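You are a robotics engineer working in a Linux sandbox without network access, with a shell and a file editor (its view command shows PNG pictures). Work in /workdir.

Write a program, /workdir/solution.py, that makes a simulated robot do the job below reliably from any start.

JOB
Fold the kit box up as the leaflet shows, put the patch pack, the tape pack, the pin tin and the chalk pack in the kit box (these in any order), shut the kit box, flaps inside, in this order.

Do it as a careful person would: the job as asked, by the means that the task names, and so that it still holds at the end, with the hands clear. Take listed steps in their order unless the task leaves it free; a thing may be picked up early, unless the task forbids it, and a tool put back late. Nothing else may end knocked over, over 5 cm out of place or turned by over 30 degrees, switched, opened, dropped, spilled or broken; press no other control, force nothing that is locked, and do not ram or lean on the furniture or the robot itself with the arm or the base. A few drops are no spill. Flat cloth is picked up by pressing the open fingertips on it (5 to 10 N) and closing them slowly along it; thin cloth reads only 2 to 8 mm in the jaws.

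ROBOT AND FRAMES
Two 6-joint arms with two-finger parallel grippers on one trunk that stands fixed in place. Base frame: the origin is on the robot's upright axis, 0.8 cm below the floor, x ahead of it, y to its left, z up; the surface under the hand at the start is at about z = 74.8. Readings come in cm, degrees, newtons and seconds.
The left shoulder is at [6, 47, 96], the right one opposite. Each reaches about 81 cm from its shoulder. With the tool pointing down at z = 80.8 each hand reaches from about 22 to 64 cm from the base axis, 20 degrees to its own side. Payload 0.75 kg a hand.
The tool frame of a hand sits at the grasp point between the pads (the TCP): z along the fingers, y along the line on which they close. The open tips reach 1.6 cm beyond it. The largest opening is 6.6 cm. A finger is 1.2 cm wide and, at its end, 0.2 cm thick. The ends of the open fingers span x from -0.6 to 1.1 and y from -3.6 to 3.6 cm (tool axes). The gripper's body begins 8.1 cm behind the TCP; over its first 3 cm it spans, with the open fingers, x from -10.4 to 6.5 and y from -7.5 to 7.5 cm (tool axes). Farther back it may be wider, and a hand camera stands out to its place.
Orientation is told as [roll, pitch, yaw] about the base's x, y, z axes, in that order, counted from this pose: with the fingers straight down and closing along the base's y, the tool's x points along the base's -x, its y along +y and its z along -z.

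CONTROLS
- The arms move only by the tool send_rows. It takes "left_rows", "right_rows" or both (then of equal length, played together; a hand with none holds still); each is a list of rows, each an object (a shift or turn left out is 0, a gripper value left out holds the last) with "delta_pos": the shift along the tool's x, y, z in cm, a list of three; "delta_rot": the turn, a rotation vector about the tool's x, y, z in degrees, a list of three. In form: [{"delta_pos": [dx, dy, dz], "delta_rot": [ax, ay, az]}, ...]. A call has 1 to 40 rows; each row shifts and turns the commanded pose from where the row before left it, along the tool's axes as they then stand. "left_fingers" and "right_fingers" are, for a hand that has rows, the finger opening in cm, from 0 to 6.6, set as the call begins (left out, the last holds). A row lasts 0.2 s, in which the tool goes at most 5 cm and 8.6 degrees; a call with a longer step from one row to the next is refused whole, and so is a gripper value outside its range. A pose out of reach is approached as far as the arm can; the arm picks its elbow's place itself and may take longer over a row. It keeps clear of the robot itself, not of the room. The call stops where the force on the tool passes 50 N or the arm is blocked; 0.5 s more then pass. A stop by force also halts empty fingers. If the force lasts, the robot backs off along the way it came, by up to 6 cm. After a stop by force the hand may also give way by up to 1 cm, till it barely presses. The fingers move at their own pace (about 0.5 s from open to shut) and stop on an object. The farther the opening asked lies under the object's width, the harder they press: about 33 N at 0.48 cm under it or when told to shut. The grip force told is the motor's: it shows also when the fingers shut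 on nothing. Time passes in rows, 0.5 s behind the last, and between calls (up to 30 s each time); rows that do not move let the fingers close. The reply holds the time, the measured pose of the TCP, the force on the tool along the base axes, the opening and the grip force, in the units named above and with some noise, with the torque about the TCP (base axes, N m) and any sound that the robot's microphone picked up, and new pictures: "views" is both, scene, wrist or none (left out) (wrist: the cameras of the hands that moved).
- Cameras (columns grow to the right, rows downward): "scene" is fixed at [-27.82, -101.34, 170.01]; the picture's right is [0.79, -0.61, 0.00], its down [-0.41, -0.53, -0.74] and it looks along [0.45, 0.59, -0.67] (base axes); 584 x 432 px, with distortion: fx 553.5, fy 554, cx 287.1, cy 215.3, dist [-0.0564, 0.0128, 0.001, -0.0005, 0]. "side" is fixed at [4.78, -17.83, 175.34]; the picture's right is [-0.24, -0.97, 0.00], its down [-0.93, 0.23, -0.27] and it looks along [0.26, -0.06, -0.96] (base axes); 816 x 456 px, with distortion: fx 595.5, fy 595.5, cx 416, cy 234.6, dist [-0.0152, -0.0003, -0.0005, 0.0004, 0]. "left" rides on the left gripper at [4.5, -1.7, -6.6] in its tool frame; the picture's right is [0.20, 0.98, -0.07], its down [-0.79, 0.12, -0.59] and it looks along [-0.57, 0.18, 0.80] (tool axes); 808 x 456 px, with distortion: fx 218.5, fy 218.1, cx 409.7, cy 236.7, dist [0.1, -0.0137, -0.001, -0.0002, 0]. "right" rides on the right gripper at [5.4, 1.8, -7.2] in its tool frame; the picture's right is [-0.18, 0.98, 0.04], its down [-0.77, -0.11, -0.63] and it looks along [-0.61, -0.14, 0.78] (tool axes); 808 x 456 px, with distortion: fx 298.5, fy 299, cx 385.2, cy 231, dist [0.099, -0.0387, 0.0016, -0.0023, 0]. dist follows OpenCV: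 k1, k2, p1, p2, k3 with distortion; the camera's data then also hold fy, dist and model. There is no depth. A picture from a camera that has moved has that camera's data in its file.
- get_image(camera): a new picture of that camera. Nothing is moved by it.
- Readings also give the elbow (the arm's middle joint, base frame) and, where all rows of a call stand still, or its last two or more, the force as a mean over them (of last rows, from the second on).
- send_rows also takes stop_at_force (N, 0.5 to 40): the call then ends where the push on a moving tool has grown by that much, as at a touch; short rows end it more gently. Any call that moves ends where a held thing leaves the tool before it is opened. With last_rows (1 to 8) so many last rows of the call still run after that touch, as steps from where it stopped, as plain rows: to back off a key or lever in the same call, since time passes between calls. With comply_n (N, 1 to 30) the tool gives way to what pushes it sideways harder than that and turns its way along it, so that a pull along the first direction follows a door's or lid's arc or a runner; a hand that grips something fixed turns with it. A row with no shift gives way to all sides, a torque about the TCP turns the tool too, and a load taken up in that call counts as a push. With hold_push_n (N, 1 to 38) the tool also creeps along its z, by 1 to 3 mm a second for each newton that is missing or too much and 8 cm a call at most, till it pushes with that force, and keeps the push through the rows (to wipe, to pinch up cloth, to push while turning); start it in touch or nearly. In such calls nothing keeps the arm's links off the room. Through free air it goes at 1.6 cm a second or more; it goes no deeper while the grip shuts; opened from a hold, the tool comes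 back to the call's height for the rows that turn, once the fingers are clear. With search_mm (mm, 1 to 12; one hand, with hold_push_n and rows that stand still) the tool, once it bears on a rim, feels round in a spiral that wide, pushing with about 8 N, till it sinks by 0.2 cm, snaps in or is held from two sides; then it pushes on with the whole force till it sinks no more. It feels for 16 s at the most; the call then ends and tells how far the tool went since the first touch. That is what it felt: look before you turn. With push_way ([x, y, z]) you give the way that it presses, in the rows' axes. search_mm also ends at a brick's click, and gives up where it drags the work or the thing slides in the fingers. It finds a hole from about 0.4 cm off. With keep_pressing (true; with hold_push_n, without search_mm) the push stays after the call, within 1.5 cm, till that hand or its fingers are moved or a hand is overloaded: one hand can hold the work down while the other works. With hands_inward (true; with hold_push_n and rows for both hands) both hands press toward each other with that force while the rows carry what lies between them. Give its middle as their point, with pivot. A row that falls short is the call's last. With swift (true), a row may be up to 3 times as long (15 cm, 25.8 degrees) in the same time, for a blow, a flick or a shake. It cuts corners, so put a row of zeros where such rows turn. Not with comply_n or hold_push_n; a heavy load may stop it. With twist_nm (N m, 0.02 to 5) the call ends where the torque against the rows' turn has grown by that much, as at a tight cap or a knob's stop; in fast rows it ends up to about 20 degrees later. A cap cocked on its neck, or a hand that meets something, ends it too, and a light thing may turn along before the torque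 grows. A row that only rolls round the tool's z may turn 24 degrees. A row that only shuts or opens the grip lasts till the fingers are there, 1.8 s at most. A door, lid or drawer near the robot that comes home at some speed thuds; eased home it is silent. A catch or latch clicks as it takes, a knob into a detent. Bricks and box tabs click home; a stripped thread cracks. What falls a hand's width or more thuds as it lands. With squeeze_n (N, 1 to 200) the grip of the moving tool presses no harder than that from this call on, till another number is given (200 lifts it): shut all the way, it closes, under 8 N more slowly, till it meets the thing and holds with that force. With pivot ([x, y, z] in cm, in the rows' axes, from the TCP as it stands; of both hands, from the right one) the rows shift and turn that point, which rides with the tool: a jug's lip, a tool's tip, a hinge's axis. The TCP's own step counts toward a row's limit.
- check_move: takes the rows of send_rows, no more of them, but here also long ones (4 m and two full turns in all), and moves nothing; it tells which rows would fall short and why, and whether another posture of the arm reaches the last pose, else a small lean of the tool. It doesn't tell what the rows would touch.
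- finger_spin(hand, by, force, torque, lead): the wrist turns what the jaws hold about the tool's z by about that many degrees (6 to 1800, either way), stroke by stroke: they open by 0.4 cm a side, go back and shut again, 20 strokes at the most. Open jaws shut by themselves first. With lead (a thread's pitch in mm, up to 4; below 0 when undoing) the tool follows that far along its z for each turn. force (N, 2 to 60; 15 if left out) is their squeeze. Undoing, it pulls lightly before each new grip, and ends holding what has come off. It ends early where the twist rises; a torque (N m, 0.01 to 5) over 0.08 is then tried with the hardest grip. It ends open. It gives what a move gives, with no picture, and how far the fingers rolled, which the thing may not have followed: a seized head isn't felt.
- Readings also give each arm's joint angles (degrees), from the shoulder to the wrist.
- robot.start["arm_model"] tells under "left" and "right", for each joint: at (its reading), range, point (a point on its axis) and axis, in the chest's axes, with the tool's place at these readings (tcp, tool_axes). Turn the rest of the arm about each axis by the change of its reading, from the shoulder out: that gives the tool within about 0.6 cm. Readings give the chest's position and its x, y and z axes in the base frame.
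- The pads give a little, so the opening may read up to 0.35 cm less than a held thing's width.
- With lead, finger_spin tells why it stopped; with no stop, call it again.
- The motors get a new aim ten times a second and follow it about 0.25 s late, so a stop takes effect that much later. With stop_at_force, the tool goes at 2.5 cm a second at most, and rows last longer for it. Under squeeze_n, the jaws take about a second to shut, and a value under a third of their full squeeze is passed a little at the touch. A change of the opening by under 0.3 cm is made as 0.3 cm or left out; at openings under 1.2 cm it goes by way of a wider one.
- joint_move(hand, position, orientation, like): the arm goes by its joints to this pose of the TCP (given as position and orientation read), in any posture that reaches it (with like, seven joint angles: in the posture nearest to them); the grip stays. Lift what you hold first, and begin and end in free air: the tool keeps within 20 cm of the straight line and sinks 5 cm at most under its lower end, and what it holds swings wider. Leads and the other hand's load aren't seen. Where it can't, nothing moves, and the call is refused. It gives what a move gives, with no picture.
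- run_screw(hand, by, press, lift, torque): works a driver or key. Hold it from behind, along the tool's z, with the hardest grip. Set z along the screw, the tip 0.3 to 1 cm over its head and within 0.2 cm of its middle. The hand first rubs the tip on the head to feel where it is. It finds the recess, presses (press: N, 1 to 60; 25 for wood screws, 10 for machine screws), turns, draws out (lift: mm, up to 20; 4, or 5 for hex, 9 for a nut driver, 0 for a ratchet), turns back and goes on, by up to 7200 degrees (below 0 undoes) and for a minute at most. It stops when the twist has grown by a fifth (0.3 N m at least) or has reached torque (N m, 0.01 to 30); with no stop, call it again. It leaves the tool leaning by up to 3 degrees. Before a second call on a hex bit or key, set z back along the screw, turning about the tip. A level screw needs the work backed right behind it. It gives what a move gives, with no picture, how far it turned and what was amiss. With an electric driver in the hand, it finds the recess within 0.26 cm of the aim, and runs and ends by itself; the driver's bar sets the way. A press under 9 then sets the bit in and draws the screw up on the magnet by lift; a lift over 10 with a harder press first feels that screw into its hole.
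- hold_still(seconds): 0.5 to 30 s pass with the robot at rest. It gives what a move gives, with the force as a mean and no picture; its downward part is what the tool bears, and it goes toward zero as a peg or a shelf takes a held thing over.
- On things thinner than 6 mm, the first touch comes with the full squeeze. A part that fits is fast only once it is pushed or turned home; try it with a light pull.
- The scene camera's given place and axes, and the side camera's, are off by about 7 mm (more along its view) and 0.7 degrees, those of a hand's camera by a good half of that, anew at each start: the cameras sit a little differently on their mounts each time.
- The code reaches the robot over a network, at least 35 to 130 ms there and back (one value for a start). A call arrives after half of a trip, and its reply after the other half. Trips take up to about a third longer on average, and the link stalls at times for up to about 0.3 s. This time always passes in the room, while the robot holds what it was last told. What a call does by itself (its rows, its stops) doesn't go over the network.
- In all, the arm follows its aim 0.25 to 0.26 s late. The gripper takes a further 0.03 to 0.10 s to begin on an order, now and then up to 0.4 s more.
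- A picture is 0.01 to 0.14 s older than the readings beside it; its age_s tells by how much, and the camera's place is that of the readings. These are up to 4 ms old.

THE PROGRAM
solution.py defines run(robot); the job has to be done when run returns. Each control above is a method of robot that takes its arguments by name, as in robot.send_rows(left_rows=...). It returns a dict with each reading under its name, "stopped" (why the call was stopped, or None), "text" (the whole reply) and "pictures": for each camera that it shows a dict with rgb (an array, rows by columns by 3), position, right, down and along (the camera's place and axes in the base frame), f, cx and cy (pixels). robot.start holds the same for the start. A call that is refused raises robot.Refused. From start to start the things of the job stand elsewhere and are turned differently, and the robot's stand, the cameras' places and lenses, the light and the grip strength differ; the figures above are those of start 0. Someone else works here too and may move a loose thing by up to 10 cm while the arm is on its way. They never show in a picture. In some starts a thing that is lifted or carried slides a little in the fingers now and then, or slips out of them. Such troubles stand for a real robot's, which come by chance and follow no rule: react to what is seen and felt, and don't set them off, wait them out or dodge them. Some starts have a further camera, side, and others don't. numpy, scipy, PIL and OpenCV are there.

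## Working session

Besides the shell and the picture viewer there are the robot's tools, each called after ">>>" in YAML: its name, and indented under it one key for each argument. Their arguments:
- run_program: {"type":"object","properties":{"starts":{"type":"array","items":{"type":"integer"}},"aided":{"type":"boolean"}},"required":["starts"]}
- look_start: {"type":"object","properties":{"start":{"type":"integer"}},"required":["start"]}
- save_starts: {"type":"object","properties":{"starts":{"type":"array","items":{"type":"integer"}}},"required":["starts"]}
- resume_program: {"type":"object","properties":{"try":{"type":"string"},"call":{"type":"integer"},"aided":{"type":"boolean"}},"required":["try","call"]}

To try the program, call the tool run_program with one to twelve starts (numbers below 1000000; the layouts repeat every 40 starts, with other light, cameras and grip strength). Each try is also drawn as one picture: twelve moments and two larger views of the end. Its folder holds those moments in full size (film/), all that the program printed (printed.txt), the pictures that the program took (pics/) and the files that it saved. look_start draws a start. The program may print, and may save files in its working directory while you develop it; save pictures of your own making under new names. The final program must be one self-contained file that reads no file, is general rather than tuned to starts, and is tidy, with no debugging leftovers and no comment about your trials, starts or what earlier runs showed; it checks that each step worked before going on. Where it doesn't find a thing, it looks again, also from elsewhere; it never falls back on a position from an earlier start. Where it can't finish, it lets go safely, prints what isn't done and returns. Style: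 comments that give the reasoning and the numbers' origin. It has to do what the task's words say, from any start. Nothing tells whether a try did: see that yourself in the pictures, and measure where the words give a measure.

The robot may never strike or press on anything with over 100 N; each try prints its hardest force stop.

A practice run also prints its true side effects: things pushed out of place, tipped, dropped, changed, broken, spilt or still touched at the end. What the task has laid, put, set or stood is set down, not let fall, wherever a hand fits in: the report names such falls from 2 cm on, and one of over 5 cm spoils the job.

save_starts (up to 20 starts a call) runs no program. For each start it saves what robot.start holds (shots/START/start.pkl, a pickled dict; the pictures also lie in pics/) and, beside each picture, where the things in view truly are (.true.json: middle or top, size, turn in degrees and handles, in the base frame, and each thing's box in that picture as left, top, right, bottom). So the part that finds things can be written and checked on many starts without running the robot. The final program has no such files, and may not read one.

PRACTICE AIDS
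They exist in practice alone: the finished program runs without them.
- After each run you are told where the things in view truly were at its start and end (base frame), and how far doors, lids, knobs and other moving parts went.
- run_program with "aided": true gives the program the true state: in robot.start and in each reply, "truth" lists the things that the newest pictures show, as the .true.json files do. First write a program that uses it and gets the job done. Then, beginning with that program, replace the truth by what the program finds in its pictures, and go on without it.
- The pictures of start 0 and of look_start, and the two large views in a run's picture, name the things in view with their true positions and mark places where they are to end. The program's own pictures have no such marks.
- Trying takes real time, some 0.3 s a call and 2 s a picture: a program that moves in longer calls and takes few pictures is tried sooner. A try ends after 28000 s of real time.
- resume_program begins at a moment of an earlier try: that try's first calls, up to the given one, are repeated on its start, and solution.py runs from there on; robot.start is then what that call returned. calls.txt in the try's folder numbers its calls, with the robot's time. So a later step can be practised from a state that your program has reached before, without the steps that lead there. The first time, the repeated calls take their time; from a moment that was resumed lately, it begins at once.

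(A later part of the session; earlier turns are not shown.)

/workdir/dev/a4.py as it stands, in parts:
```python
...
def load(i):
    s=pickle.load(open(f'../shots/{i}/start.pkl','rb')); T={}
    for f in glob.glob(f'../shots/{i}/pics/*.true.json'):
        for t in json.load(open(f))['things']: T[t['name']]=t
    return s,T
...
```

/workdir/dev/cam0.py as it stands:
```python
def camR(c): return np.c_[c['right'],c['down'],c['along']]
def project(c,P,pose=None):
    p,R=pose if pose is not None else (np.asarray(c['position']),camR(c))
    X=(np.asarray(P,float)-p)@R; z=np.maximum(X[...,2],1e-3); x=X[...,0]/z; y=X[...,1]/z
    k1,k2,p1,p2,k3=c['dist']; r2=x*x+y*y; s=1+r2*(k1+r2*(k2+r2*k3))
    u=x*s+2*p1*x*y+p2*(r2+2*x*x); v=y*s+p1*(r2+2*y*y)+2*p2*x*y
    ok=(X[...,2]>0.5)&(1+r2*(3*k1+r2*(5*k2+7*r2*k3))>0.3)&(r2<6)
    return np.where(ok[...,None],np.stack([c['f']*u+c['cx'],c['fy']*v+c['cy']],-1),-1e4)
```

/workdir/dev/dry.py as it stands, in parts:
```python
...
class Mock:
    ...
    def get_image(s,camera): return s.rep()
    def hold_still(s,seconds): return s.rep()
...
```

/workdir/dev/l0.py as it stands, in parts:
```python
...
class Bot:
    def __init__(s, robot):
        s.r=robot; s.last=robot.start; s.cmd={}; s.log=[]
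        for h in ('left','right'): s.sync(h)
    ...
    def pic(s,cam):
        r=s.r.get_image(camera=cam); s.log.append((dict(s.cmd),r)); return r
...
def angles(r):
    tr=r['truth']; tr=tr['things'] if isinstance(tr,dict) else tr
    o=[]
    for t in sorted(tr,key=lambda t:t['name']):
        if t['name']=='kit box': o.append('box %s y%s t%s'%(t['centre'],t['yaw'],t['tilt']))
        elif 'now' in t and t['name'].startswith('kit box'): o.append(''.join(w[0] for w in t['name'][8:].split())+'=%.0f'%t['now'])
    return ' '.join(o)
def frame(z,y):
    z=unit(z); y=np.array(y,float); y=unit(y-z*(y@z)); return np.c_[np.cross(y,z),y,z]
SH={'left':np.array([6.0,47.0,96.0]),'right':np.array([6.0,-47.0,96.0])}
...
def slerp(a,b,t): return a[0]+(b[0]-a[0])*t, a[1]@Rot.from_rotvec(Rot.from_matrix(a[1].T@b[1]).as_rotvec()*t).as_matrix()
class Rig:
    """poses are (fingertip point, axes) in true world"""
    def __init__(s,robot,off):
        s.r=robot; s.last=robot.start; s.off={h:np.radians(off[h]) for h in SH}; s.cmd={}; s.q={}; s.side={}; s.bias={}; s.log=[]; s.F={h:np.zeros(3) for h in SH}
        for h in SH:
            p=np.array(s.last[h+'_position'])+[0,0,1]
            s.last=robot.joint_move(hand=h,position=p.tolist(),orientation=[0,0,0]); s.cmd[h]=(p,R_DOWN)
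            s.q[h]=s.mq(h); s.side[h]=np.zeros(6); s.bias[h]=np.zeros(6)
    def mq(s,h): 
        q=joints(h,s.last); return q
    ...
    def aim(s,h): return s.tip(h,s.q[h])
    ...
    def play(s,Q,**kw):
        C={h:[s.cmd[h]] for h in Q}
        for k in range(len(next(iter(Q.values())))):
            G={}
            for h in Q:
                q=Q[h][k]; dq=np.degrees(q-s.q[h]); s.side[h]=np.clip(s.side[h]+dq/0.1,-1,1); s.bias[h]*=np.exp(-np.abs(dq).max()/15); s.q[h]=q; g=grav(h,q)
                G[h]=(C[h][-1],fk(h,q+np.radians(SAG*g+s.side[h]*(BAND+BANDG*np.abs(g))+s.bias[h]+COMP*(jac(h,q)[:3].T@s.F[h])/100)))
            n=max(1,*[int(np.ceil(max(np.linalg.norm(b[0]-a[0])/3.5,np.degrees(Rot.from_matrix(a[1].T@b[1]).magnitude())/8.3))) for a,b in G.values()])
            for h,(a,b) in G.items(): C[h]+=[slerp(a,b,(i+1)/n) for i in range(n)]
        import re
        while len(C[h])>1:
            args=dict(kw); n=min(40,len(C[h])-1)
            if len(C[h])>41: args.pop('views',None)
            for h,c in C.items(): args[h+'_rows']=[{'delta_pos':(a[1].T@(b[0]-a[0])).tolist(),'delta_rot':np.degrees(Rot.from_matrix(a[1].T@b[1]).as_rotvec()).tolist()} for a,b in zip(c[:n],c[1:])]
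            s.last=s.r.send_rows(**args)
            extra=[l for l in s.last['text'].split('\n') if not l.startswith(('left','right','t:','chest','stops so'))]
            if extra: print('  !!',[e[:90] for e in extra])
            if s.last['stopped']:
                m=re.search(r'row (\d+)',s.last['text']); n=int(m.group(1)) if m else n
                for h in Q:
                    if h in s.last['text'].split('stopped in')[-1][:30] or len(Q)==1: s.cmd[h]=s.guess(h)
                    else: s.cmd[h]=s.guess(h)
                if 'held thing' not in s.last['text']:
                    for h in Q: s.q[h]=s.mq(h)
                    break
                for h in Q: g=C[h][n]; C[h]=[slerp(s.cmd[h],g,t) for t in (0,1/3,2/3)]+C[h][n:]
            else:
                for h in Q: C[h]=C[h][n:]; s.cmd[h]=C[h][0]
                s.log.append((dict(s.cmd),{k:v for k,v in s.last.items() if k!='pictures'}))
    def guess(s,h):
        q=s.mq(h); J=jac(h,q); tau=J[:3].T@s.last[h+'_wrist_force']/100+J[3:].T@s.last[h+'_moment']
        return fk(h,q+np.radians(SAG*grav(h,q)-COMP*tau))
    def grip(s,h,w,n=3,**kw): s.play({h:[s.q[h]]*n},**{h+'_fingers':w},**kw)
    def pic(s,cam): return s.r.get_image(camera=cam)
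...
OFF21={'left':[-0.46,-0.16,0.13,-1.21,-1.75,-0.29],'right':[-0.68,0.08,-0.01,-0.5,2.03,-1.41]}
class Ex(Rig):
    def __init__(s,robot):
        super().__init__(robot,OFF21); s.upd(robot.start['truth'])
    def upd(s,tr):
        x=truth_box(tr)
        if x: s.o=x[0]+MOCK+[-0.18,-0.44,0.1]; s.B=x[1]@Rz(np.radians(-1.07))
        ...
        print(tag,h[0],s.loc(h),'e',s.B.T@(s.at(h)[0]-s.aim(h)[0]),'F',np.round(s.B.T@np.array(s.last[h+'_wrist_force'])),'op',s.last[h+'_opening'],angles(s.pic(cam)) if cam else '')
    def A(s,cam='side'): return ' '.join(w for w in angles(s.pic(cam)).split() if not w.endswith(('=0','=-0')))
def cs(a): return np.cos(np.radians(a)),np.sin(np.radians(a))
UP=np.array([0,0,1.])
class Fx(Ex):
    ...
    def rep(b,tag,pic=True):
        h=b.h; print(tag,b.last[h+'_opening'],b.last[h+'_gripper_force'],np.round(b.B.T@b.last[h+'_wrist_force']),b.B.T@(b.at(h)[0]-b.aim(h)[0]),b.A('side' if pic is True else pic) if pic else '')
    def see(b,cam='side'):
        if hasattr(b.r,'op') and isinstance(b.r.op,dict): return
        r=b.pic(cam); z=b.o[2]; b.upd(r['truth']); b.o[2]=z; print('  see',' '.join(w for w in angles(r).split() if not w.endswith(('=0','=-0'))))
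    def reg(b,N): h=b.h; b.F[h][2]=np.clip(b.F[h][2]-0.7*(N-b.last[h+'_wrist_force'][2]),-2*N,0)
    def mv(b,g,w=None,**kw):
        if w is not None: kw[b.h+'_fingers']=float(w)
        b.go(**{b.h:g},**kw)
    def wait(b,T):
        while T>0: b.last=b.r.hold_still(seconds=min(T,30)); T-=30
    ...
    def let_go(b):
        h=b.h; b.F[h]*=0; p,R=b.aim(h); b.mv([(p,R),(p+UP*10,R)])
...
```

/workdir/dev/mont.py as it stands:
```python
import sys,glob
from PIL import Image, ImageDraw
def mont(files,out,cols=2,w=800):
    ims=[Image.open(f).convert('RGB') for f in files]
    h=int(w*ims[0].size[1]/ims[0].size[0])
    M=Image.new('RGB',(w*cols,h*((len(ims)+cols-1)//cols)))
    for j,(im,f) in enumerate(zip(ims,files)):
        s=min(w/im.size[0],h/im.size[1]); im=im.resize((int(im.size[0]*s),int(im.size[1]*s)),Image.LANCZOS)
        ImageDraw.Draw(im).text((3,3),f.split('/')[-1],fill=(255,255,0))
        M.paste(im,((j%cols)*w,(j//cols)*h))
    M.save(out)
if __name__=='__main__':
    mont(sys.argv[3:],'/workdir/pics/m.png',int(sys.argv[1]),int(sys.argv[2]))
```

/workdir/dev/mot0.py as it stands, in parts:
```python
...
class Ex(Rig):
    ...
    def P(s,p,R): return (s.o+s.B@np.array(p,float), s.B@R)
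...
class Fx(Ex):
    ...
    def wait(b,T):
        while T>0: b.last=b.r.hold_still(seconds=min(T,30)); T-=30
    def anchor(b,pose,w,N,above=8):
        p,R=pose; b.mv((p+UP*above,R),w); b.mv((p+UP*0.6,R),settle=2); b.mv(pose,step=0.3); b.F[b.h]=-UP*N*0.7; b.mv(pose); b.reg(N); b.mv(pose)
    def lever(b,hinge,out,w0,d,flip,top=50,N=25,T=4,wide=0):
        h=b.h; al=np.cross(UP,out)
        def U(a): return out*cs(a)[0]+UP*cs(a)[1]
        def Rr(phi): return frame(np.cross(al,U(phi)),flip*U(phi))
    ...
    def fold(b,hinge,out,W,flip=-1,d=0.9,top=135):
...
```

>>> resume_program:
  try: "025_start21"
  call: 228
  aided: true

```text
start 21: the program ran to its end; ended at 538 s after 76 calls; force stops 0; side effects: none; picture: runs/026_start21/film.png
truly, at the start (base frame, cm): kit box middle [38.5, -10.6, 73.6], turned 170.0 degrees; patch pack middle [35.7, 28.8, 74.5], turned 119.0 degrees; kit box inside top [38.5, -10.7, 73.7], turned 170.0 degrees; tape pack middle [48.7, 17.7, 74.3], turned -111.0 degrees; pin tin middle [60.0, 18.8, 74.4], turned 78.0 degrees; chalk pack middle [56.2, 28.8, 74.4], turned -41.0 degrees; kit box right side middle [27.4, -8.5, 73.6], turned to -0.0 degrees (shut 90.0, open 0.0); kit box front wall middle [40.5, 0.1, 73.6], turned to -0.0 degrees (shut 90.0, open 0.0); kit box right front ear middle [29.4, 2.0, 73.6], turned to -0.0 degrees (shut 90.0, open 0.0); kit box wall top middle [41.0, 3.0, 73.6], turned to -0.0 degrees (shut 90.0, open 0.0); kit box inner wall middle [41.6, 5.9, 73.6], turned to -0.0 degrees (shut 90.0, open 0.0); kit box back wall middle [36.6, -21.2, 73.6], turned to -0.0 degrees (shut 90.0, open 0.0); kit box right back ear middle [25.5, -19.1, 73.6], turned to 0.0 degrees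 (shut 90.0, open 0.0); kit box left side middle [49.7, -12.6, 73.6], turned to -0.0 degrees (shut 90.0, open 0.0); side wall middle [50.2, 37.9, 79.5], turned -90.0 degrees; kit box left front ear middle [51.6, -2.0, 73.6], turned to -0.0 degrees (shut 90.0, open 0.0)
truly, at the end (base frame, cm): kit box middle [35.4, -8.8, 73.6], turned 175.0 degrees; patch pack middle [35.7, 28.8, 74.5], turned 119.0 degrees; kit box inside top [35.3, -9.0, 73.8], turned 175.0 degrees; tape pack middle [48.7, 17.7, 74.3], turned -111.0 degrees; pin tin middle [60.0, 18.8, 74.4], turned 78.0 degrees; chalk pack middle [56.2, 28.8, 74.4], turned -41.0 degrees; kit box inner wall middle [36.2, 0.2, 79.4], turned to 75.4 degrees (shut 90.0, open 0.0); kit box wall top middle [36.4, 2.6, 78.2], turned to 30.7 degrees (shut 90.0, open 0.0); kit box front wall middle [36.2, 0.9, 75.7], turned to 52.5 degrees (shut 90.0, open 0.0); kit box left front ear middle [42.4, -1.0, 76.7], turned to 79.5 degrees (shut 90.0, open 0.0); kit box right front ear middle [29.8, 0.1, 76.8], turned to 79.5 degrees (shut 90.0, open 0.0); kit box left back ear middle [41.0, -18.0, 76.7], turned to 73.1 degrees (shut 90.0, open 0.0); kit box right back ear middle [27.9, -17.4, 76.7], turned to 61.4 degrees (shut 90.0, open 0.0); kit box back wall middle [34.4, -19.6, 73.6], turned to -0.0 degrees (shut 90.0, open 0.0); kit box left side middle [44.5, -9.6, 76.2], turned to 79.5 degrees (shut 90.0, open 0.0); kit box right side middle [26.2, -8.0, 76.2], turned to 78.9 degrees (shut 90.0, open 0.0)
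truly, parts that move: kit box right side turns from 90 (shut) to 0 (open) degrees: -0 at the start, -0 to 87.8 on the way, 78.9 at the end; kit box front wall turns from 90 (shut) to 0 (open) degrees: -0 at the start, -0 to 93.3 on the way, 52.5 at the end; kit box right front ear turns from 90 (shut) to 0 (open) degrees: -0 at the start, -0 to 104.5 on the way, 79.5 at the end; kit box wall top turns from 90 (shut) to 0 (open) degrees: -0 at the start, -0 to 57.6 on the way, 30.7 at the end; kit box inner wall turns from 90 (shut) to 0 (open) degrees: -0 at the start, -0 to 125.7 on the way, 75.4 at the end; kit box back wall turns from 90 (shut) to 0 (open) degrees: -0 at the start, -0.1 to -0 on the way, -0 at the end; kit box right back ear turns from 90 (shut) to 0 (open) degrees: 0 at the start, 0 to 76.2 on the way, 61.4 at the end; kit box left side turns from 90 (shut) to 0 (open) degrees: -0 at the start, -0 to 87.8 on the way, 79.5 at the end
ait 3.67 0.0 [-1.  1.  3.] [ 0.34 -0.24  0.45] box [35.5, -8.8, 73.6] y175.0 t0 fw=90 iw=108 lbe=73 lfe=90 ls=82 rbe=61 rfe=90 rs=82 wt=8
wait 3.67 0.3 [-1.  2.  3.] [ 0.31 -0.22  0.44] box [35.5, -8.8, 73.6] y175.0 t0 fw=90 iw=108 lbe=73 lfe=90 ls=82 rbe=61 rfe=90 rs=82 wt=8
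wait 3.67 0.2 [-1.  2.  3.] [ 0.31 -0.22  0.44] box [35.5, -8.8, 73.6] y175.0 t0 fw=90 iw=109 lbe=73 lfe=90 ls=82 rbe=61 rfe=90 rs=82 wt=8
fork 3.0 5 3.4 3.36 0.2 [-3.  5.  8.] [ 0.33 -0.35  1.03] box [35.5, -8.8, 73.6] y175.0 t0 fw=90 iw=111 lbe=73 lfe=91 ls=83 rbe=61 rfe=91 rs=83 wt=11
wait 3.34 0.1 [-1.  3.  4.] [ 0.29 -0.19  0.67] box [35.5, -8.8, 73.6] y175.0 t0 fw=90 iw=115 lbe=73 lfe=91 ls=84 rbe=61 rfe=91 rs=84 wt=12
wait 3.34 0.0 [-2.  2.  5.] [ 0.29 -0.19  0.67] box [35.5, -8.8, 73.6] y175.0 t0 fw=90 iw=116 lbe=73 lfe=91 ls=84 rbe=61 rfe=91 rs=84 wt=12
wait 3.34 0.1 [-1.  2.  6.] [ 0.29 -0.19  0.67] box [35.5, -8.8, 73.6] y175.0 t0 fw=90 iw=116 lbe=73 lfe=91 ls=84 rbe=61 rfe=91 rs=84 wt=12
fork 2.5 0 2.8 2.87 3.3 [-4.  5. 10.] [ 0.29 -0.39  1.15] box [35.5, -8.7, 73.6] y175.0 t0 fw=90 iw=119 lbe=73 lfe=90 ls=84 rbe=61 rfe=90 rs=84 wt=15
wait 2.75 0.0 [-3.  4.  9.] [ 0.28 -0.31  0.95] box [35.5, -8.8, 73.6] y175.0 t0 fw=90 iw=122 lbe=73 lfe=90 ls=85 rbe=61 rfe=90 rs=85 wt=16
fork 1.5 0 2.4 2.49 4.6 [-4.  6. 21.] [ 0.36 -0.44  1.8 ] box [35.5, -8.8, 73.6] y175.0 t0 fw=90 iw=126 lbe=73 lfe=90 ls=86 rbe=61 rfe=90 rs=86 wt=18
wait 2.39 1.7 [ 1. -0. 11.] [ 0.42 -0.36  1.04] box [35.5, -8.8, 73.6] y175.0 t0 fw=90 iw=126 lbe=73 lfe=90 ls=87 rbe=61 rfe=90 rs=87 wt=26
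fork 1.5 0 1.6 1.86 13.2 [ 7. -9.  0.] [ 0.39 -0.51  0.95] box [35.4, -8.7, 73.6] y175.0 t0 fw=90 iw=125 lbe=73 lfe=90 ls=87 rbe=61 rfe=90 rs=87 wt=35
wait 1.75 9.4 [ 6. -7.  2.] [ 0.44 -0.4   0.9 ] box [35.4, -8.7, 73.6] y175.0 t0 fw=90 iw=125 lbe=73 lfe=90 ls=87 rbe=61 rfe=90 rs=87 wt=38
fork 1.5 0 0 1.06 27.4 [ 4. -5.  1.] [ 0.4  -0.43  0.95] box [35.4, -8.7, 73.6] y175.0 t0 fw=91 iw=125 lbe=73 lfe=90 ls=88 rbe=61 rfe=90 rs=88 wt=49
wait 0.8 32.4 [ 6. -9.  3.] [ 0.39 -0.25  0.85] box [35.4, -8.7, 73.6] y175.0 t0 fw=90 iw=122 lbe=73 lfe=90 ls=88 rbe=61 rfe=90 rs=88 wt=58
open 3.0 0.4 [0. 0. 1.] [ 0.39 -0.31  0.9 ] box [35.4, -8.7, 73.6] y175.0 t0 fw=89 iw=113 lbe=73 lfe=90 ls=88 rbe=61 rfe=90 rs=88 wt=47
  see box [35.4, -8.7, 73.6] y175.0 t0 fw=52 iw=75 lbe=73 lfe=80 ls=80 rbe=61 rfe=80 rs=79 wt=31
  see box [35.4, -8.8, 73.6] y175.0 t0 fw=52 iw=75 lbe=73 lfe=80 ls=80 rbe=61 rfe=80 rs=79 wt=31
real 210.79095840454102
```

```bash
cd /workdir; head -20 runs/026_start21/printed.txt | sed 's/box \[[^]]*\] y175.0 t0//'; ls runs/026_start21/pics | grep left.png; tail -14 runs/026_start21/calls.txt | tr '\n' ';'; python3 dev/mont.py 2 800 $(ls runs/026_start21/pics/*left.png)
```

```text
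  see  fw=22 lbe=75 lfe=75 ls=76 rbe=61 rfe=79 rs=75
anchor 6.55 0.1 [ 0. -1. 19.] [-0.03  0.1  -0.1 ] 
  see  fw=22 lbe=74 lfe=75 ls=76 rbe=61 rfe=79 rs=75 wt=4
fw 6.59 0.2 [-5.  7.  4.] [ 0.12  0.22 -0.15]  fw=84 iw=74 lbe=74 lfe=88 ls=74 rbe=61 rfe=88 rs=74 wt=4
fork 3.8 45 4.6 4.6 0.6 [1. 0. 3.] [ 0.3   0.17 -0.05]  fw=82 iw=79 lbe=74 lfe=87 ls=75 rbe=61 rfe=87 rs=75 wt=4
fork 3.6 30 4.2 4.26 1.5 [-1.  2.  6.] [ 0.27 -0.38  0.78]  fw=91 iw=80 lbe=74 lfe=100 ls=76 rbe=61 rfe=100 rs=76 wt=3
fork 3.4 22 4.0 4.05 3.2 [-3.  3. 10.] [ 0.28 -0.62  1.26]  fw=93 iw=82 lbe=73 lfe=105 ls=77 rbe=61 rfe=104 rs=77 wt=4
wait 4.01 2.0 [-3.  4.  8.] [ 0.29 -0.54  1.08]  fw=92 iw=87 lbe=73 lfe=103 ls=78 rbe=61 rfe=103 rs=78 wt=4
wait 4.01 1.8 [-2.  2.  7.] [ 0.35 -0.41  0.87]  fw=92 iw=89 lbe=73 lfe=102 ls=79 rbe=61 rfe=102 rs=79 wt=4
wait 3.99 1.1 [-2.  2.  6.] [ 0.33 -0.39  0.77]  fw=91 iw=91 lbe=73 lfe=102 ls=80 rbe=61 rfe=102 rs=80 wt=5
wait 3.97 1.0 [-2.  2.  4.] [ 0.31 -0.37  0.67]  fw=91 iw=93 lbe=73 lfe=101 ls=81 rbe=61 rfe=101 rs=81 wt=5
wait 3.95 0.0 [-0.  2.  5.] [ 0.32 -0.34  0.66]  fw=90 iw=95 lbe=73 lfe=100 ls=81 rbe=61 rfe=100 rs=81 wt=6
wait 3.95 0.6 [-1.  1.  4.] [ 0.3  -0.32  0.56]  fw=90 iw=96 lbe=73 lfe=99 ls=82 rbe=61 rfe=99 rs=82 wt=6
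fork 3.2 15 3.7 3.74 2.5 [-2.  3.  8.] [ 0.31 -0.53  0.98]  fw=91 iw=99 lbe=73 lfe=100 ls=83 rbe=61 rfe=100 rs=83 wt=5
wait 3.67 0.0 [-1.  1.  3.] [ 0.34 -0.24  0.45]  fw=90 iw=108 lbe=73 lfe=90 ls=82 rbe=61 rfe=90 rs=82 wt=8
wait 3.67 0.3 [-1.  2.  3.] [ 0.31 -0.22  0.44]  fw=90 iw=108 lbe=73 lfe=90 ls=82 rbe=61 rfe=90 rs=82 wt=8
wait 3.67 0.2 [-1.  2.  3.] [ 0.31 -0.22  0.44]  fw=90 iw=109 lbe=73 lfe=90 ls=82 rbe=61 rfe=90 rs=82 wt=8
fork 3.0 5 3.4 3.36 0.2 [-3.  5.  8.] [ 0.33 -0.35  1.03]  fw=90 iw=111 lbe=73 lfe=91 ls=83 rbe=61 rfe=91 rs=83 wt=11
wait 3.34 0.1 [-1.  3.  4.] [ 0.29 -0.19  0.67]  fw=90 iw=115 lbe=73 lfe=91 ls=84 rbe=61 rfe=91 rs=84 wt=12
wait 3.34 0.0 [-2.  2.  5.] [ 0.29 -0.19  0.67]  fw=90 iw=116 lbe=73 lfe=91 ls=84 rbe=61 rfe=91 rs=84 wt=12
292_left.png
307_left.png
326_left.png
344_left.png
348_left.png
291 520.0 s get_image;292 525.6 s hold_still;293 525.7 s get_image;294 526.9 s send_rows;295 526.9 s get_image;296 532.5 s hold_still;297 532.6 s get_image;298 532.7 s get_image;299 534.5 s send_rows;300 534.5 s get_image;301 535.9 s send_rows;302 536.0 s get_image;303 537.8 s send_rows;304 537.9 s get_image;
```

View /workdir/pics/m.png

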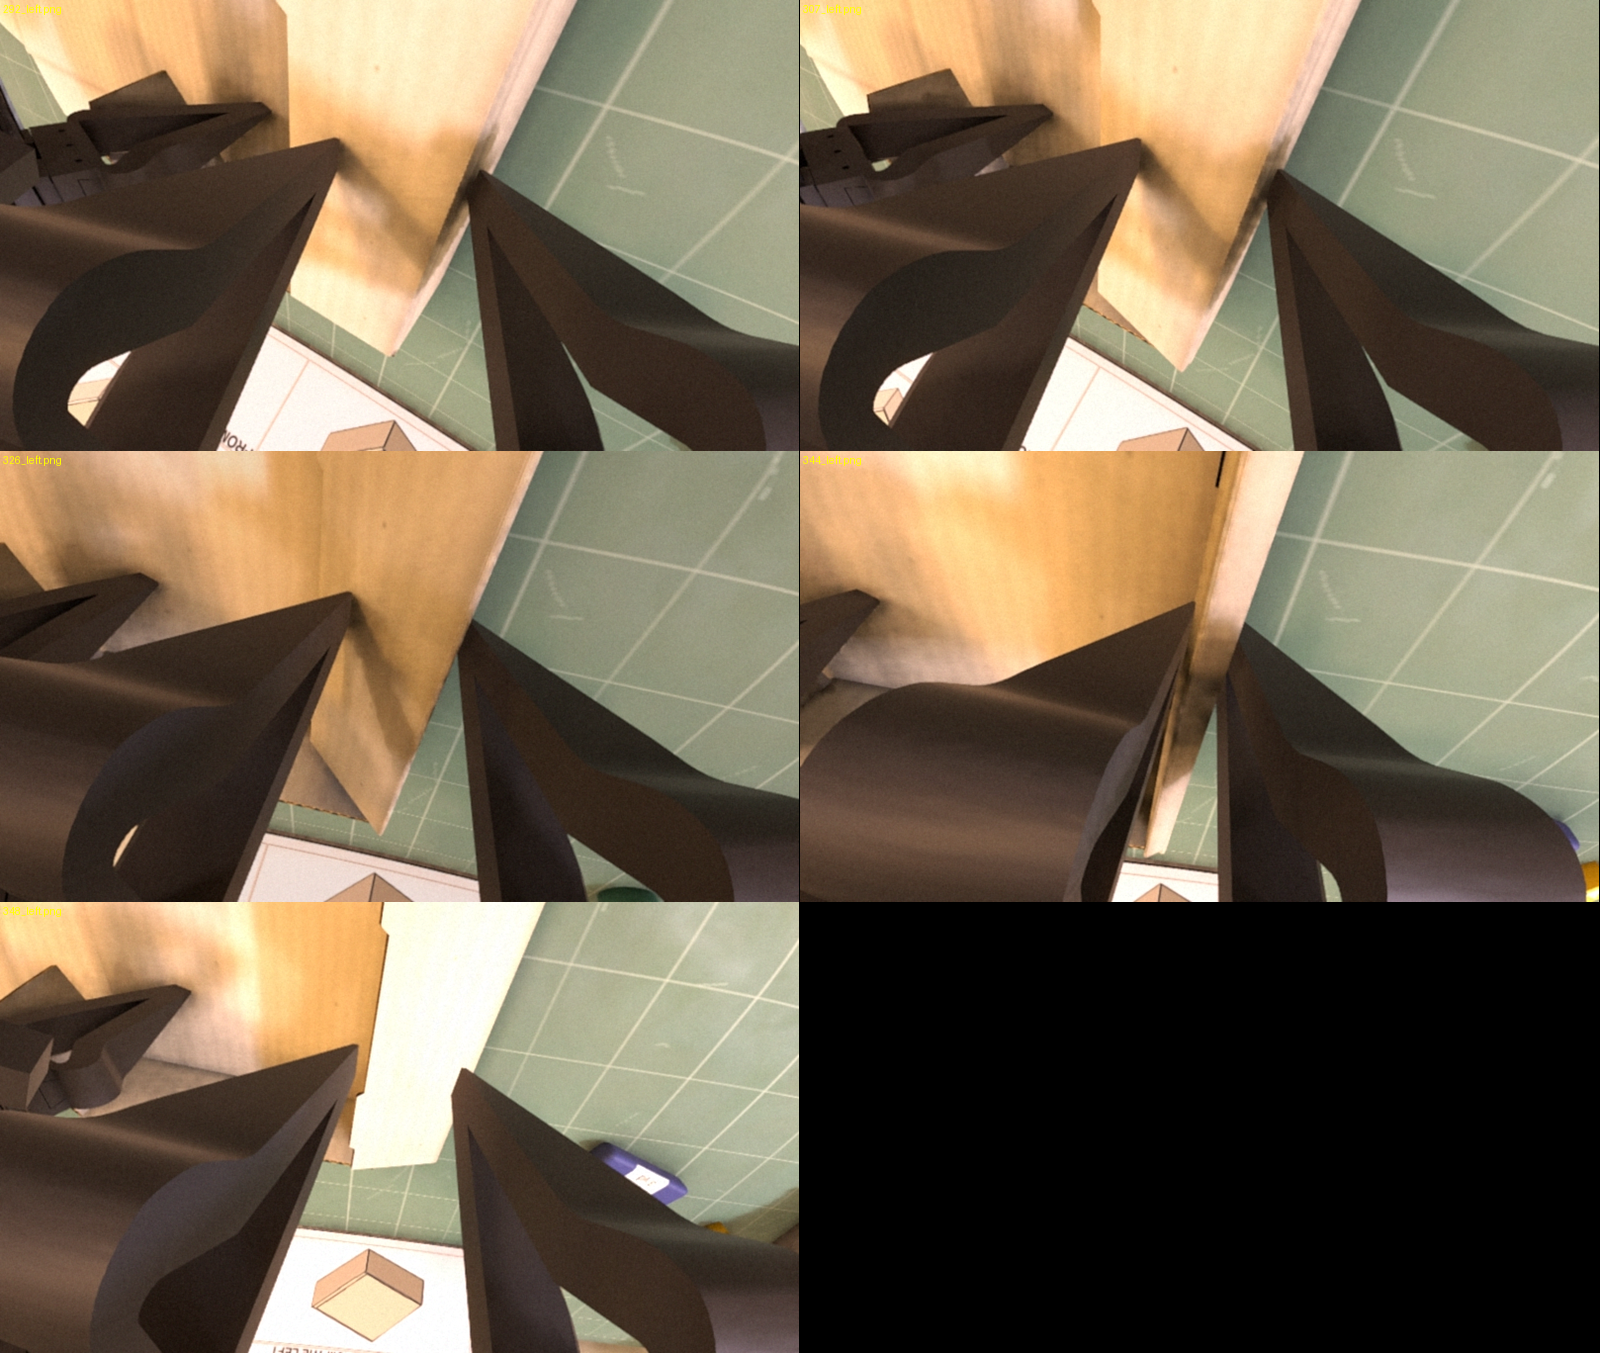

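```bash
cd /workdir/dev
python3 - <<'EOF'
s=open('mot0.py').read()
s=s.replace("""        for h in SH:
            p=np.array(s.last[h+'_position'])+[0,0,1]
""","""        s.states={}
        for h in SH:
            if WARM is not None:
                s.cmd[h]=s.guess(h); s.q[h]=s.mq(h); s.side[h]=np.zeros(6); s.bias[h]=np.zeros(6); s.F[h]=-np.array(s.last[h+'_wrist_force'])*[0,0,1]; continue
            p=np.array(s.last[h+'_position'])+[0,0,1]
""")
s=s.replace("class Rig:","WARM=None\nclass Rig:")
s=s.replace("s.log.append((dict(s.cmd),{k:v for k,v in s.last.items() if k!='pictures'}))","s.states[s.last['t']]=pickle.dumps({k:getattr(s,k) for k in ('cmd','q','side','bias','F','o','B')}); pickle.dump(s.states,open('states.pkl','wb'))")
s=s.replace("super().__init__(robot,OFF21); s.upd(robot.start['truth'])","super().__init__(robot,OFF21); s.upd(robot.get_image(camera='side')['truth'])\n        if WARM: s.__dict__.update(pickle.loads(WARM))")
s=s.replace("s.r=robot; s.last=robot.start; s.off","s.r=robot; s.last=robot.start if 'left_position' in robot.start else robot.hold_still(seconds=0.5); s.off")
s=s.replace("def A(s,cam='side'): return ' '.join(w for w in angles(s.pic(cam)).split() if not w.endswith(('=0','=-0')))","""def A(s,cam='side'):
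        W=angles(s.pic(cam)).replace(', ',',').split(); old=getattr(s,'old',[]); s.old=W
        return ' '.join(w for w in W if w not in old)""")
open('mot0.py','w').write(s)
EOF
cat > mk.sh <<'EOF'
cd /workdir/dev; cat lib0.py kin0.py cam0.py vis0.py mot0.py > l0.py; cat l0.py $1 > ../solution.py
if [ -n "$2" ]; then python3 - $2 $3 >> ../solution.py <<'PY'
import sys,pickle,glob
d=glob.glob('/workdir/runs/%s*'%sys.argv[1])[0]; t=[float(l.split()[1]) for l in open(d+'/calls.txt') if l.split()[0]==sys.argv[2]][0]
S=pickle.load(open(d+'/states.pkl','rb')); k=max(x for x in S if x<=t+0.11); print('WARM=%r'%S[k]); print('state',k,t,file=sys.stderr)
PY
fi
python3 -m py_compile ../solution.py
EOF
cat > e20.py <<'EOF'
WARM=b''
def run(robot):
    b=Fx(robot); b.h=h='left'; b.rep('start')
    for N in (15,25,35,42,42):
        b.reg(N); b.mv(b.aim(h),still=2); b.rep('push %d'%N); b.wait(4); b.rep('wait'); print([l for l in b.last['text'].split('\n') if 'sound' in l or 'click' in l])
    for sq in (20,12):
        b.grip(h,0,squeeze_n=sq)
        for i in range(2): b.reg(42); b.mv(b.aim(h),still=2); b.rep('sq %d'%sq); b.wait(4); b.rep('wait')
    b.F[h]*=0; b.mv(b.aim(h)); b.grip(h,3); b.rep('open'); p,R=b.aim(h); b.mv((p+UP*8,R)); b.see('left')
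    b.h='right'; b.let_go(); b.see()
EOF
sh mk.sh e20.py
```

```text
(no output)
```

>>> resume_program:
  try: "026_start21"
  call: 296
  aided: true

```text
start 21: the program ran to its end; ended at 594 s after 47 calls; force stops 0; side effects: none; picture: runs/027_start21/film.png
truly, at the start (base frame, cm): kit box middle [38.5, -10.6, 73.6], turned 170.0 degrees; patch pack middle [35.7, 28.8, 74.5], turned 119.0 degrees; kit box inside top [38.5, -10.7, 73.7], turned 170.0 degrees; tape pack middle [48.7, 17.7, 74.3], turned -111.0 degrees; pin tin middle [60.0, 18.8, 74.4], turned 78.0 degrees; chalk pack middle [56.2, 28.8, 74.4], turned -41.0 degrees; kit box right side middle [27.4, -8.5, 73.6], turned to -0.0 degrees (shut 90.0, open 0.0); kit box front wall middle [40.5, 0.1, 73.6], turned to -0.0 degrees (shut 90.0, open 0.0); kit box right front ear middle [29.4, 2.0, 73.6], turned to -0.0 degrees (shut 90.0, open 0.0); kit box wall top middle [41.0, 3.0, 73.6], turned to -0.0 degrees (shut 90.0, open 0.0); kit box inner wall middle [41.6, 5.9, 73.6], turned to -0.0 degrees (shut 90.0, open 0.0); kit box back wall middle [36.6, -21.2, 73.6], turned to -0.0 degrees (shut 90.0, open 0.0); kit box right back ear middle [25.5, -19.1, 73.6], turned to 0.0 degrees (shut 90.0, open 0.0); kit box left side middle [49.7, -12.6, 73.6], turned to -0.0 degrees (shut 90.0, open 0.0); side wall middle [50.2, 37.9, 79.5], turned -90.0 degrees; kit box left front ear middle [51.6, -2.0, 73.6], turned to -0.0 degrees (shut 90.0, open 0.0)
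truly, at the end (base frame, cm): kit box middle [35.3, -8.9, 73.6], turned 175.0 degrees; patch pack middle [35.7, 28.8, 74.5], turned 119.0 degrees; kit box inside top [35.3, -9.0, 73.8], turned 175.0 degrees; tape pack middle [48.7, 17.7, 74.3], turned -111.0 degrees; pin tin middle [60.0, 18.8, 74.4], turned 78.0 degrees; chalk pack middle [56.2, 28.8, 74.4], turned -41.0 degrees; kit box wall top middle [36.0, -1.0, 79.0], turned to 78.6 degrees (shut 90.0, open 0.0); kit box inner wall middle [36.0, -1.4, 76.4], turned to 100.5 degrees (shut 90.0, open 0.0); kit box front wall middle [36.1, -0.7, 76.3], turned to 89.6 degrees (shut 90.0, open 0.0); kit box right back ear middle [28.4, -17.5, 76.3], turned to 61.4 degrees (shut 90.0, open 0.0); kit box left back ear middle [40.4, -18.0, 76.3], turned to 73.1 degrees (shut 90.0, open 0.0); kit box back wall middle [34.4, -19.6, 73.6], turned to -0.0 degrees (shut 90.0, open 0.0); kit box right side middle [26.7, -8.1, 76.3], turned to 88.7 degrees (shut 90.0, open 0.0); kit box left side middle [44.0, -9.6, 76.3], turned to 88.7 degrees (shut 90.0, open 0.0); kit box lid middle [33.4, -29.9, 73.6], turned to -0.0 degrees (shut 90.0, open 0.0); kit box right lid wing middle [23.2, -29.3, 73.6], turned to 0.1 degrees (shut 90.0, open 0.0)
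truly, parts that move: kit box right side turns from 90 (shut) to 0 (open) degrees: -0 at the start, -0 to 88.7 on the way, 88.7 at the end; kit box front wall turns from 90 (shut) to 0 (open) degrees: -0 at the start, -0 to 93.3 on the way, 89.6 at the end; kit box right front ear turns from 90 (shut) to 0 (open) degrees: -0 at the start, -0 to 104.5 on the way, 89.6 at the end; kit box wall top turns from 90 (shut) to 0 (open) degrees: -0 at the start, -0 to 80.2 on the way, 78.6 at the end; kit box inner wall turns from 90 (shut) to 0 (open) degrees: -0 at the start, -0 to 125.7 on the way, 100.5 at the end; kit box back wall turns from 90 (shut) to 0 (open) degrees: -0 at the start, -0 to -0 on the way, -0 at the end; kit box right back ear turns from 90 (shut) to 0 (open) degrees: 0 at the start, 0 to 75.9 on the way, 61.4 at the end; kit box left side turns from 90 (shut) to 0 (open) degrees: -0 at the start, -0 to 88.7 on the way, 88.7 at the end
start 0.8 32.3 [ 7. -8.  2.] [0. 0. 0.] box [35.4,-8.7,73.6] y175.0 t0 bw=0 fw=90 iw=122 lbe=73 lfe=90 ls=88 rbe=61 rfe=90 rs=88 wt=58
push 15 0.8 32.5 [ 2. -4.  7.] [ 0. -0.  0.] 
wait 0.8 32.2 [ 2. -3.  6.] [ 0.02 -0.03  0.  ] iw=121
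[]
push 25 0.8 32.4 [ 2. -1. 13.] [-0.03 -0.02  0.  ] 
wait 0.8 32.4 [ 1. -2. 13.] [-0.   -0.05  0.  ] iw=120 wt=59
[]
push 35 0.8 32.6 [-5.  7. 23.] [-0.   -0.05  0.  ] 
wait 0.8 32.4 [-5.  6. 23.] [ 0.06 -0.03  0.05] [35.4,-8.8,73.6]
[]
push 42 0.8 31.9 [-0. -0. 30.] [ 0.05 -0.01  0.  ] 
wait 0.8 32.1 [-1.  1. 31.] [ 0.05 -0.01  0.  ] wt=60
[]
push 42 0.8 33.1 [-3.  4. 34.] [ 0.05 -0.01  0.  ] 
wait 0.8 32.6 [-2.  2. 31.] [ 0.02 -0.03  0.  ] 
[]
sq 20 0.82 20.8 [-6.  7. 39.] [ 0.04 -0.06  0.  ] iw=119
wait 0.82 20.3 [-4.  6. 37.] [ 0.09 -0.02  0.  ] wt=61
sq 20 0.84 20.5 [-0.  0. 46.] [ 0.08 -0.01  0.05] 
wait 0.84 20.6 [ 1. -1. 44.] [ 0.1  -0.04  0.05] iw=118
sq 12 0.86 13.7 [-4.  4. 39.] [ 0.11  0.01 -0.05] iw=116 wt=64
wait 0.87 12.5 [-1.  1. 35.] [ 0.04  0.04 -0.54] iw=107 wt=73
sq 12 0.89 13.2 [ 0. -1. 36.] [ 0.09 -0.02 -0.54] iw=104 ls=89 rs=89 wt=77
wait 0.87 12.7 [ 2. -2. 34.] [ 0.07  0.01 -0.74] iw=100 wt=80
open 2.98 0.0 [ 1. -1. -0.] [ 0.   -0.02 -0.79] wt=79
  see box [35.4, -8.8, 73.6] y175.0 t0 fw=90 iw=100 lbe=73 lfe=90 ls=89 rbe=61 rfe=90 rs=89 wt=79
  see box [35.3, -8.9, 73.6] y175.0 t0 fw=90 iw=100 lbe=73 lfe=90 ls=89 rbe=61 rfe=90 rs=89 wt=79
```

```bash
cd /workdir/dev
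python3 - <<'EOF'
s=open('mot0.py').read()
s=s.replace("        while T>0: b.last=b.r.hold_still(seconds=min(T,30)); T-=30\n","""        while T>0:
            b.last=b.r.hold_still(seconds=min(T,30)); T-=30
            extra=[l[:90] for l in b.last['text'].split('\\n') if not l.startswith(('left','right','t:','chest','stops so'))]
            if extra: print('  !!',extra)
""")
open('mot0.py','w').write(s)
EOF
tail -3 ../runs/027_start21/calls.txt
cat > e21.py <<'EOF'
def run(robot):
    b=Fx(robot); b.h=h='left'; b.rep('start')
    R=frame([0,-0.3,-1],[1,0,0]) 
    R=frame([0,-0.3,-1],[0,1,0]) 
    b.anchor(b.P([0,7.7,5.7],R),0,15,4); b.rep('press')
    for N in (25,35,42): b.reg(N); b.mv(b.aim(h),still=2); b.wait(4); b.rep('push %d'%N)
    b.let_go(); b.rep('free'); b.wait(20); b.rep('later')
    b.mv(b.P([0,18,16],R))
    b.h=h='right'
    b.fold([8.2,-22.7,0],[1,0,0],4.4,top=150)
    b.fold([-8.2,-22.7,0],[-1,0,0],4.4,flip=1,top=150)
    b.fold([0,-28.8,0],[0,-1,0],4.5,flip=-1,top=150)
EOF
sh mk.sh e21.py; python3 dry.py 21
```

```text
341 592.7 s get_image
342 594.3 s send_rows
343 594.3 s get_image
dry ok 106 calls 130 sJUMP call 44 right [ 25.84  24.27 127.94 -62.16  14.01   7.11]
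JUMP call 44 right [ 23.97  25.46 124.61 -38.07  16.24 -18.33]
JUMP call 49 right [ 29.29  18.02 133.13 -63.91  15.13  11.59]
JUMP call 49 right [ 31.74  19.9  136.15 -87.67  17.8   37.41]
JUMP call 52 right [ 29.09  18.02 132.37 -63.55  15.13  11.19]
JUMP call 52 right [ 26.78  18.63 129.   -39.26  16.99 -14.84]
```

```bash
cd /workdir/dev; sed -i 's/4.4,top=150/4.4,top=145/; s/flip=1,top=150/flip=1,top=140/; s/flip=-1,top=150/flip=-1,top=145/' e21.py; sh mk.sh e21.py; python3 dry.py 21
```

```text
dry ok 106 calls 129 sJUMP call 44 right [ 25.84  24.27 127.94 -62.16  14.01   7.11]
JUMP call 44 right [ 23.97  25.46 124.61 -38.07  16.24 -18.33]
JUMP call 49 right [ 29.29  18.02 133.13 -63.91  15.13  11.59]
JUMP call 49 right [ 31.74  19.9  136.15 -87.67  17.8   37.41]
JUMP call 52 right [ 29.09  18.02 132.37 -63.55  15.13  11.19]
JUMP call 52 right [ 26.78  18.63 129.   -39.26  16.99 -14.84]
```

>>> resume_program:
  try: "027_start21"
  call: 342
  aided: true

```text
start 21: the program crashed; ended at 595 s after 2 calls; force stops 0; side effects: none; picture: runs/028_start21/film.png
truly, at the start (base frame, cm): kit box middle [38.5, -10.6, 73.6], turned 170.0 degrees; patch pack middle [35.7, 28.8, 74.5], turned 119.0 degrees; kit box inside top [38.5, -10.7, 73.7], turned 170.0 degrees; tape pack middle [48.7, 17.7, 74.3], turned -111.0 degrees; pin tin middle [60.0, 18.8, 74.4], turned 78.0 degrees; chalk pack middle [56.2, 28.8, 74.4], turned -41.0 degrees; kit box right side middle [27.4, -8.5, 73.6], turned to -0.0 degrees (shut 90.0, open 0.0); kit box front wall middle [40.5, 0.1, 73.6], turned to -0.0 degrees (shut 90.0, open 0.0); kit box right front ear middle [29.4, 2.0, 73.6], turned to -0.0 degrees (shut 90.0, open 0.0); kit box wall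 top middle [41.0, 3.0, 73.6], turned to -0.0 degrees (shut 90.0, open 0.0); kit box inner wall middle [41.6, 5.9, 73.6], turned to -0.0 degrees (shut 90.0, open 0.0); kit box back wall middle [36.6, -21.2, 73.6], turned to -0.0 degrees (shut 90.0, open 0.0); kit box right back ear middle [25.5, -19.1, 73.6], turned to 0.0 degrees (shut 90.0, open 0.0); kit box left side middle [49.7, -12.6, 73.6], turned to -0.0 degrees (shut 90.0, open 0.0); side wall middle [50.2, 37.9, 79.5], turned -90.0 degrees; kit box left front ear middle [51.6, -2.0, 73.6], turned to -0.0 degrees (shut 90.0, open 0.0)
truly, at the end (base frame, cm): kit box middle [35.3, -8.9, 73.6], turned 175.0 degrees; patch pack middle [35.7, 28.8, 74.5], turned 119.0 degrees; kit box inside top [35.3, -9.0, 73.8], turned 175.0 degrees; tape pack middle [48.7, 17.7, 74.3], turned -111.0 degrees; pin tin middle [60.0, 18.8, 74.4], turned 78.0 degrees; chalk pack middle [56.2, 28.8, 74.4], turned -41.0 degrees; kit box wall top middle [36.0, -1.0, 79.0], turned to 78.6 degrees (shut 90.0, open 0.0); kit box inner wall middle [36.0, -1.4, 76.4], turned to 100.5 degrees (shut 90.0, open 0.0); kit box front wall middle [36.1, -0.7, 76.3], turned to 89.6 degrees (shut 90.0, open 0.0); kit box right back ear middle [28.4, -17.5, 76.3], turned to 61.4 degrees (shut 90.0, open 0.0); kit box left back ear middle [40.4, -18.0, 76.3], turned to 73.1 degrees (shut 90.0, open 0.0); kit box back wall middle [34.4, -19.6, 73.6], turned to -0.0 degrees (shut 90.0, open 0.0); kit box right side middle [26.7, -8.1, 76.3], turned to 88.7 degrees (shut 90.0, open 0.0); kit box left side middle [44.0, -9.6, 76.3], turned to 88.7 degrees (shut 90.0, open 0.0); kit box lid middle [33.4, -29.9, 73.6], turned to -0.0 degrees (shut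 90.0, open 0.0); kit box right lid wing middle [23.2, -29.3, 73.6], turned to 0.1 degrees (shut 90.0, open 0.0)
truly, parts that move: kit box right side turns from 90 (shut) to 0 (open) degrees: -0 at the start, -0 to 88.7 on the way, 88.7 at the end; kit box front wall turns from 90 (shut) to 0 (open) degrees: -0 at the start, -0 to 90.5 on the way, 89.6 at the end; kit box right front ear turns from 90 (shut) to 0 (open) degrees: -0 at the start, -0 to -0 on the way, -0 at the end; kit box wall top turns from 90 (shut) to 0 (open) degrees: -0 at the start, -0 to 80.2 on the way, 78.6 at the end; kit box inner wall turns from 90 (shut) to 0 (open) degrees: -0 at the start, -0 to 121.7 on the way, 100.5 at the end; kit box back wall turns from 90 (shut) to 0 (open) degrees: -0 at the start, -0 to -0 on the way, -0 at the end; kit box right back ear turns from 90 (shut) to 0 (open) degrees: 0 at the start, 0 to 61.4 on the way, 61.4 at the end; kit box left side turns from 90 (shut) to 0 (open) degrees: -0 at the start, -0 to 88.7 on the way, 88.7 at the end
Traceback (most recent call last):
  File "solution.py", line 294, in run
    b=Fx(robot); b.h=h='left'; b.rep('start')
  File "solution.py", line 202, in __init__
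    super().__init__(robot,OFF21); s.upd(robot.get_image(camera='side')['truth'])
    ~~~~~~~~~~~~~~~~^^^^^^^^^^^^^
  File "solution.py", line 137, in __init__
    s.last=robot.joint_move(hand=h,position=p.tolist(),orientation=[0,0,0]); s.cmd[h]=(p,R_DOWN)
           ~~~~~~~~~~~~~~~~^^^^^^^^^^^^^^^^^^^^^^^^^^^^^^^^^^^^^^^^^^^^^^^^
Refused: it found no way there; nothing moved
```

```bash
cd /workdir/dev; sed -i "s/b=Fx(robot); b.h=h='left'; b.rep('start')/b=Fx(robot); b.mv(b.P([0,-22,14],frame(-UP,[1,0,0]))); b.h=h='left'; b.see()/" e21.py; sh mk.sh e21.py 027 342
```

```text
state 594.3 594.3
```

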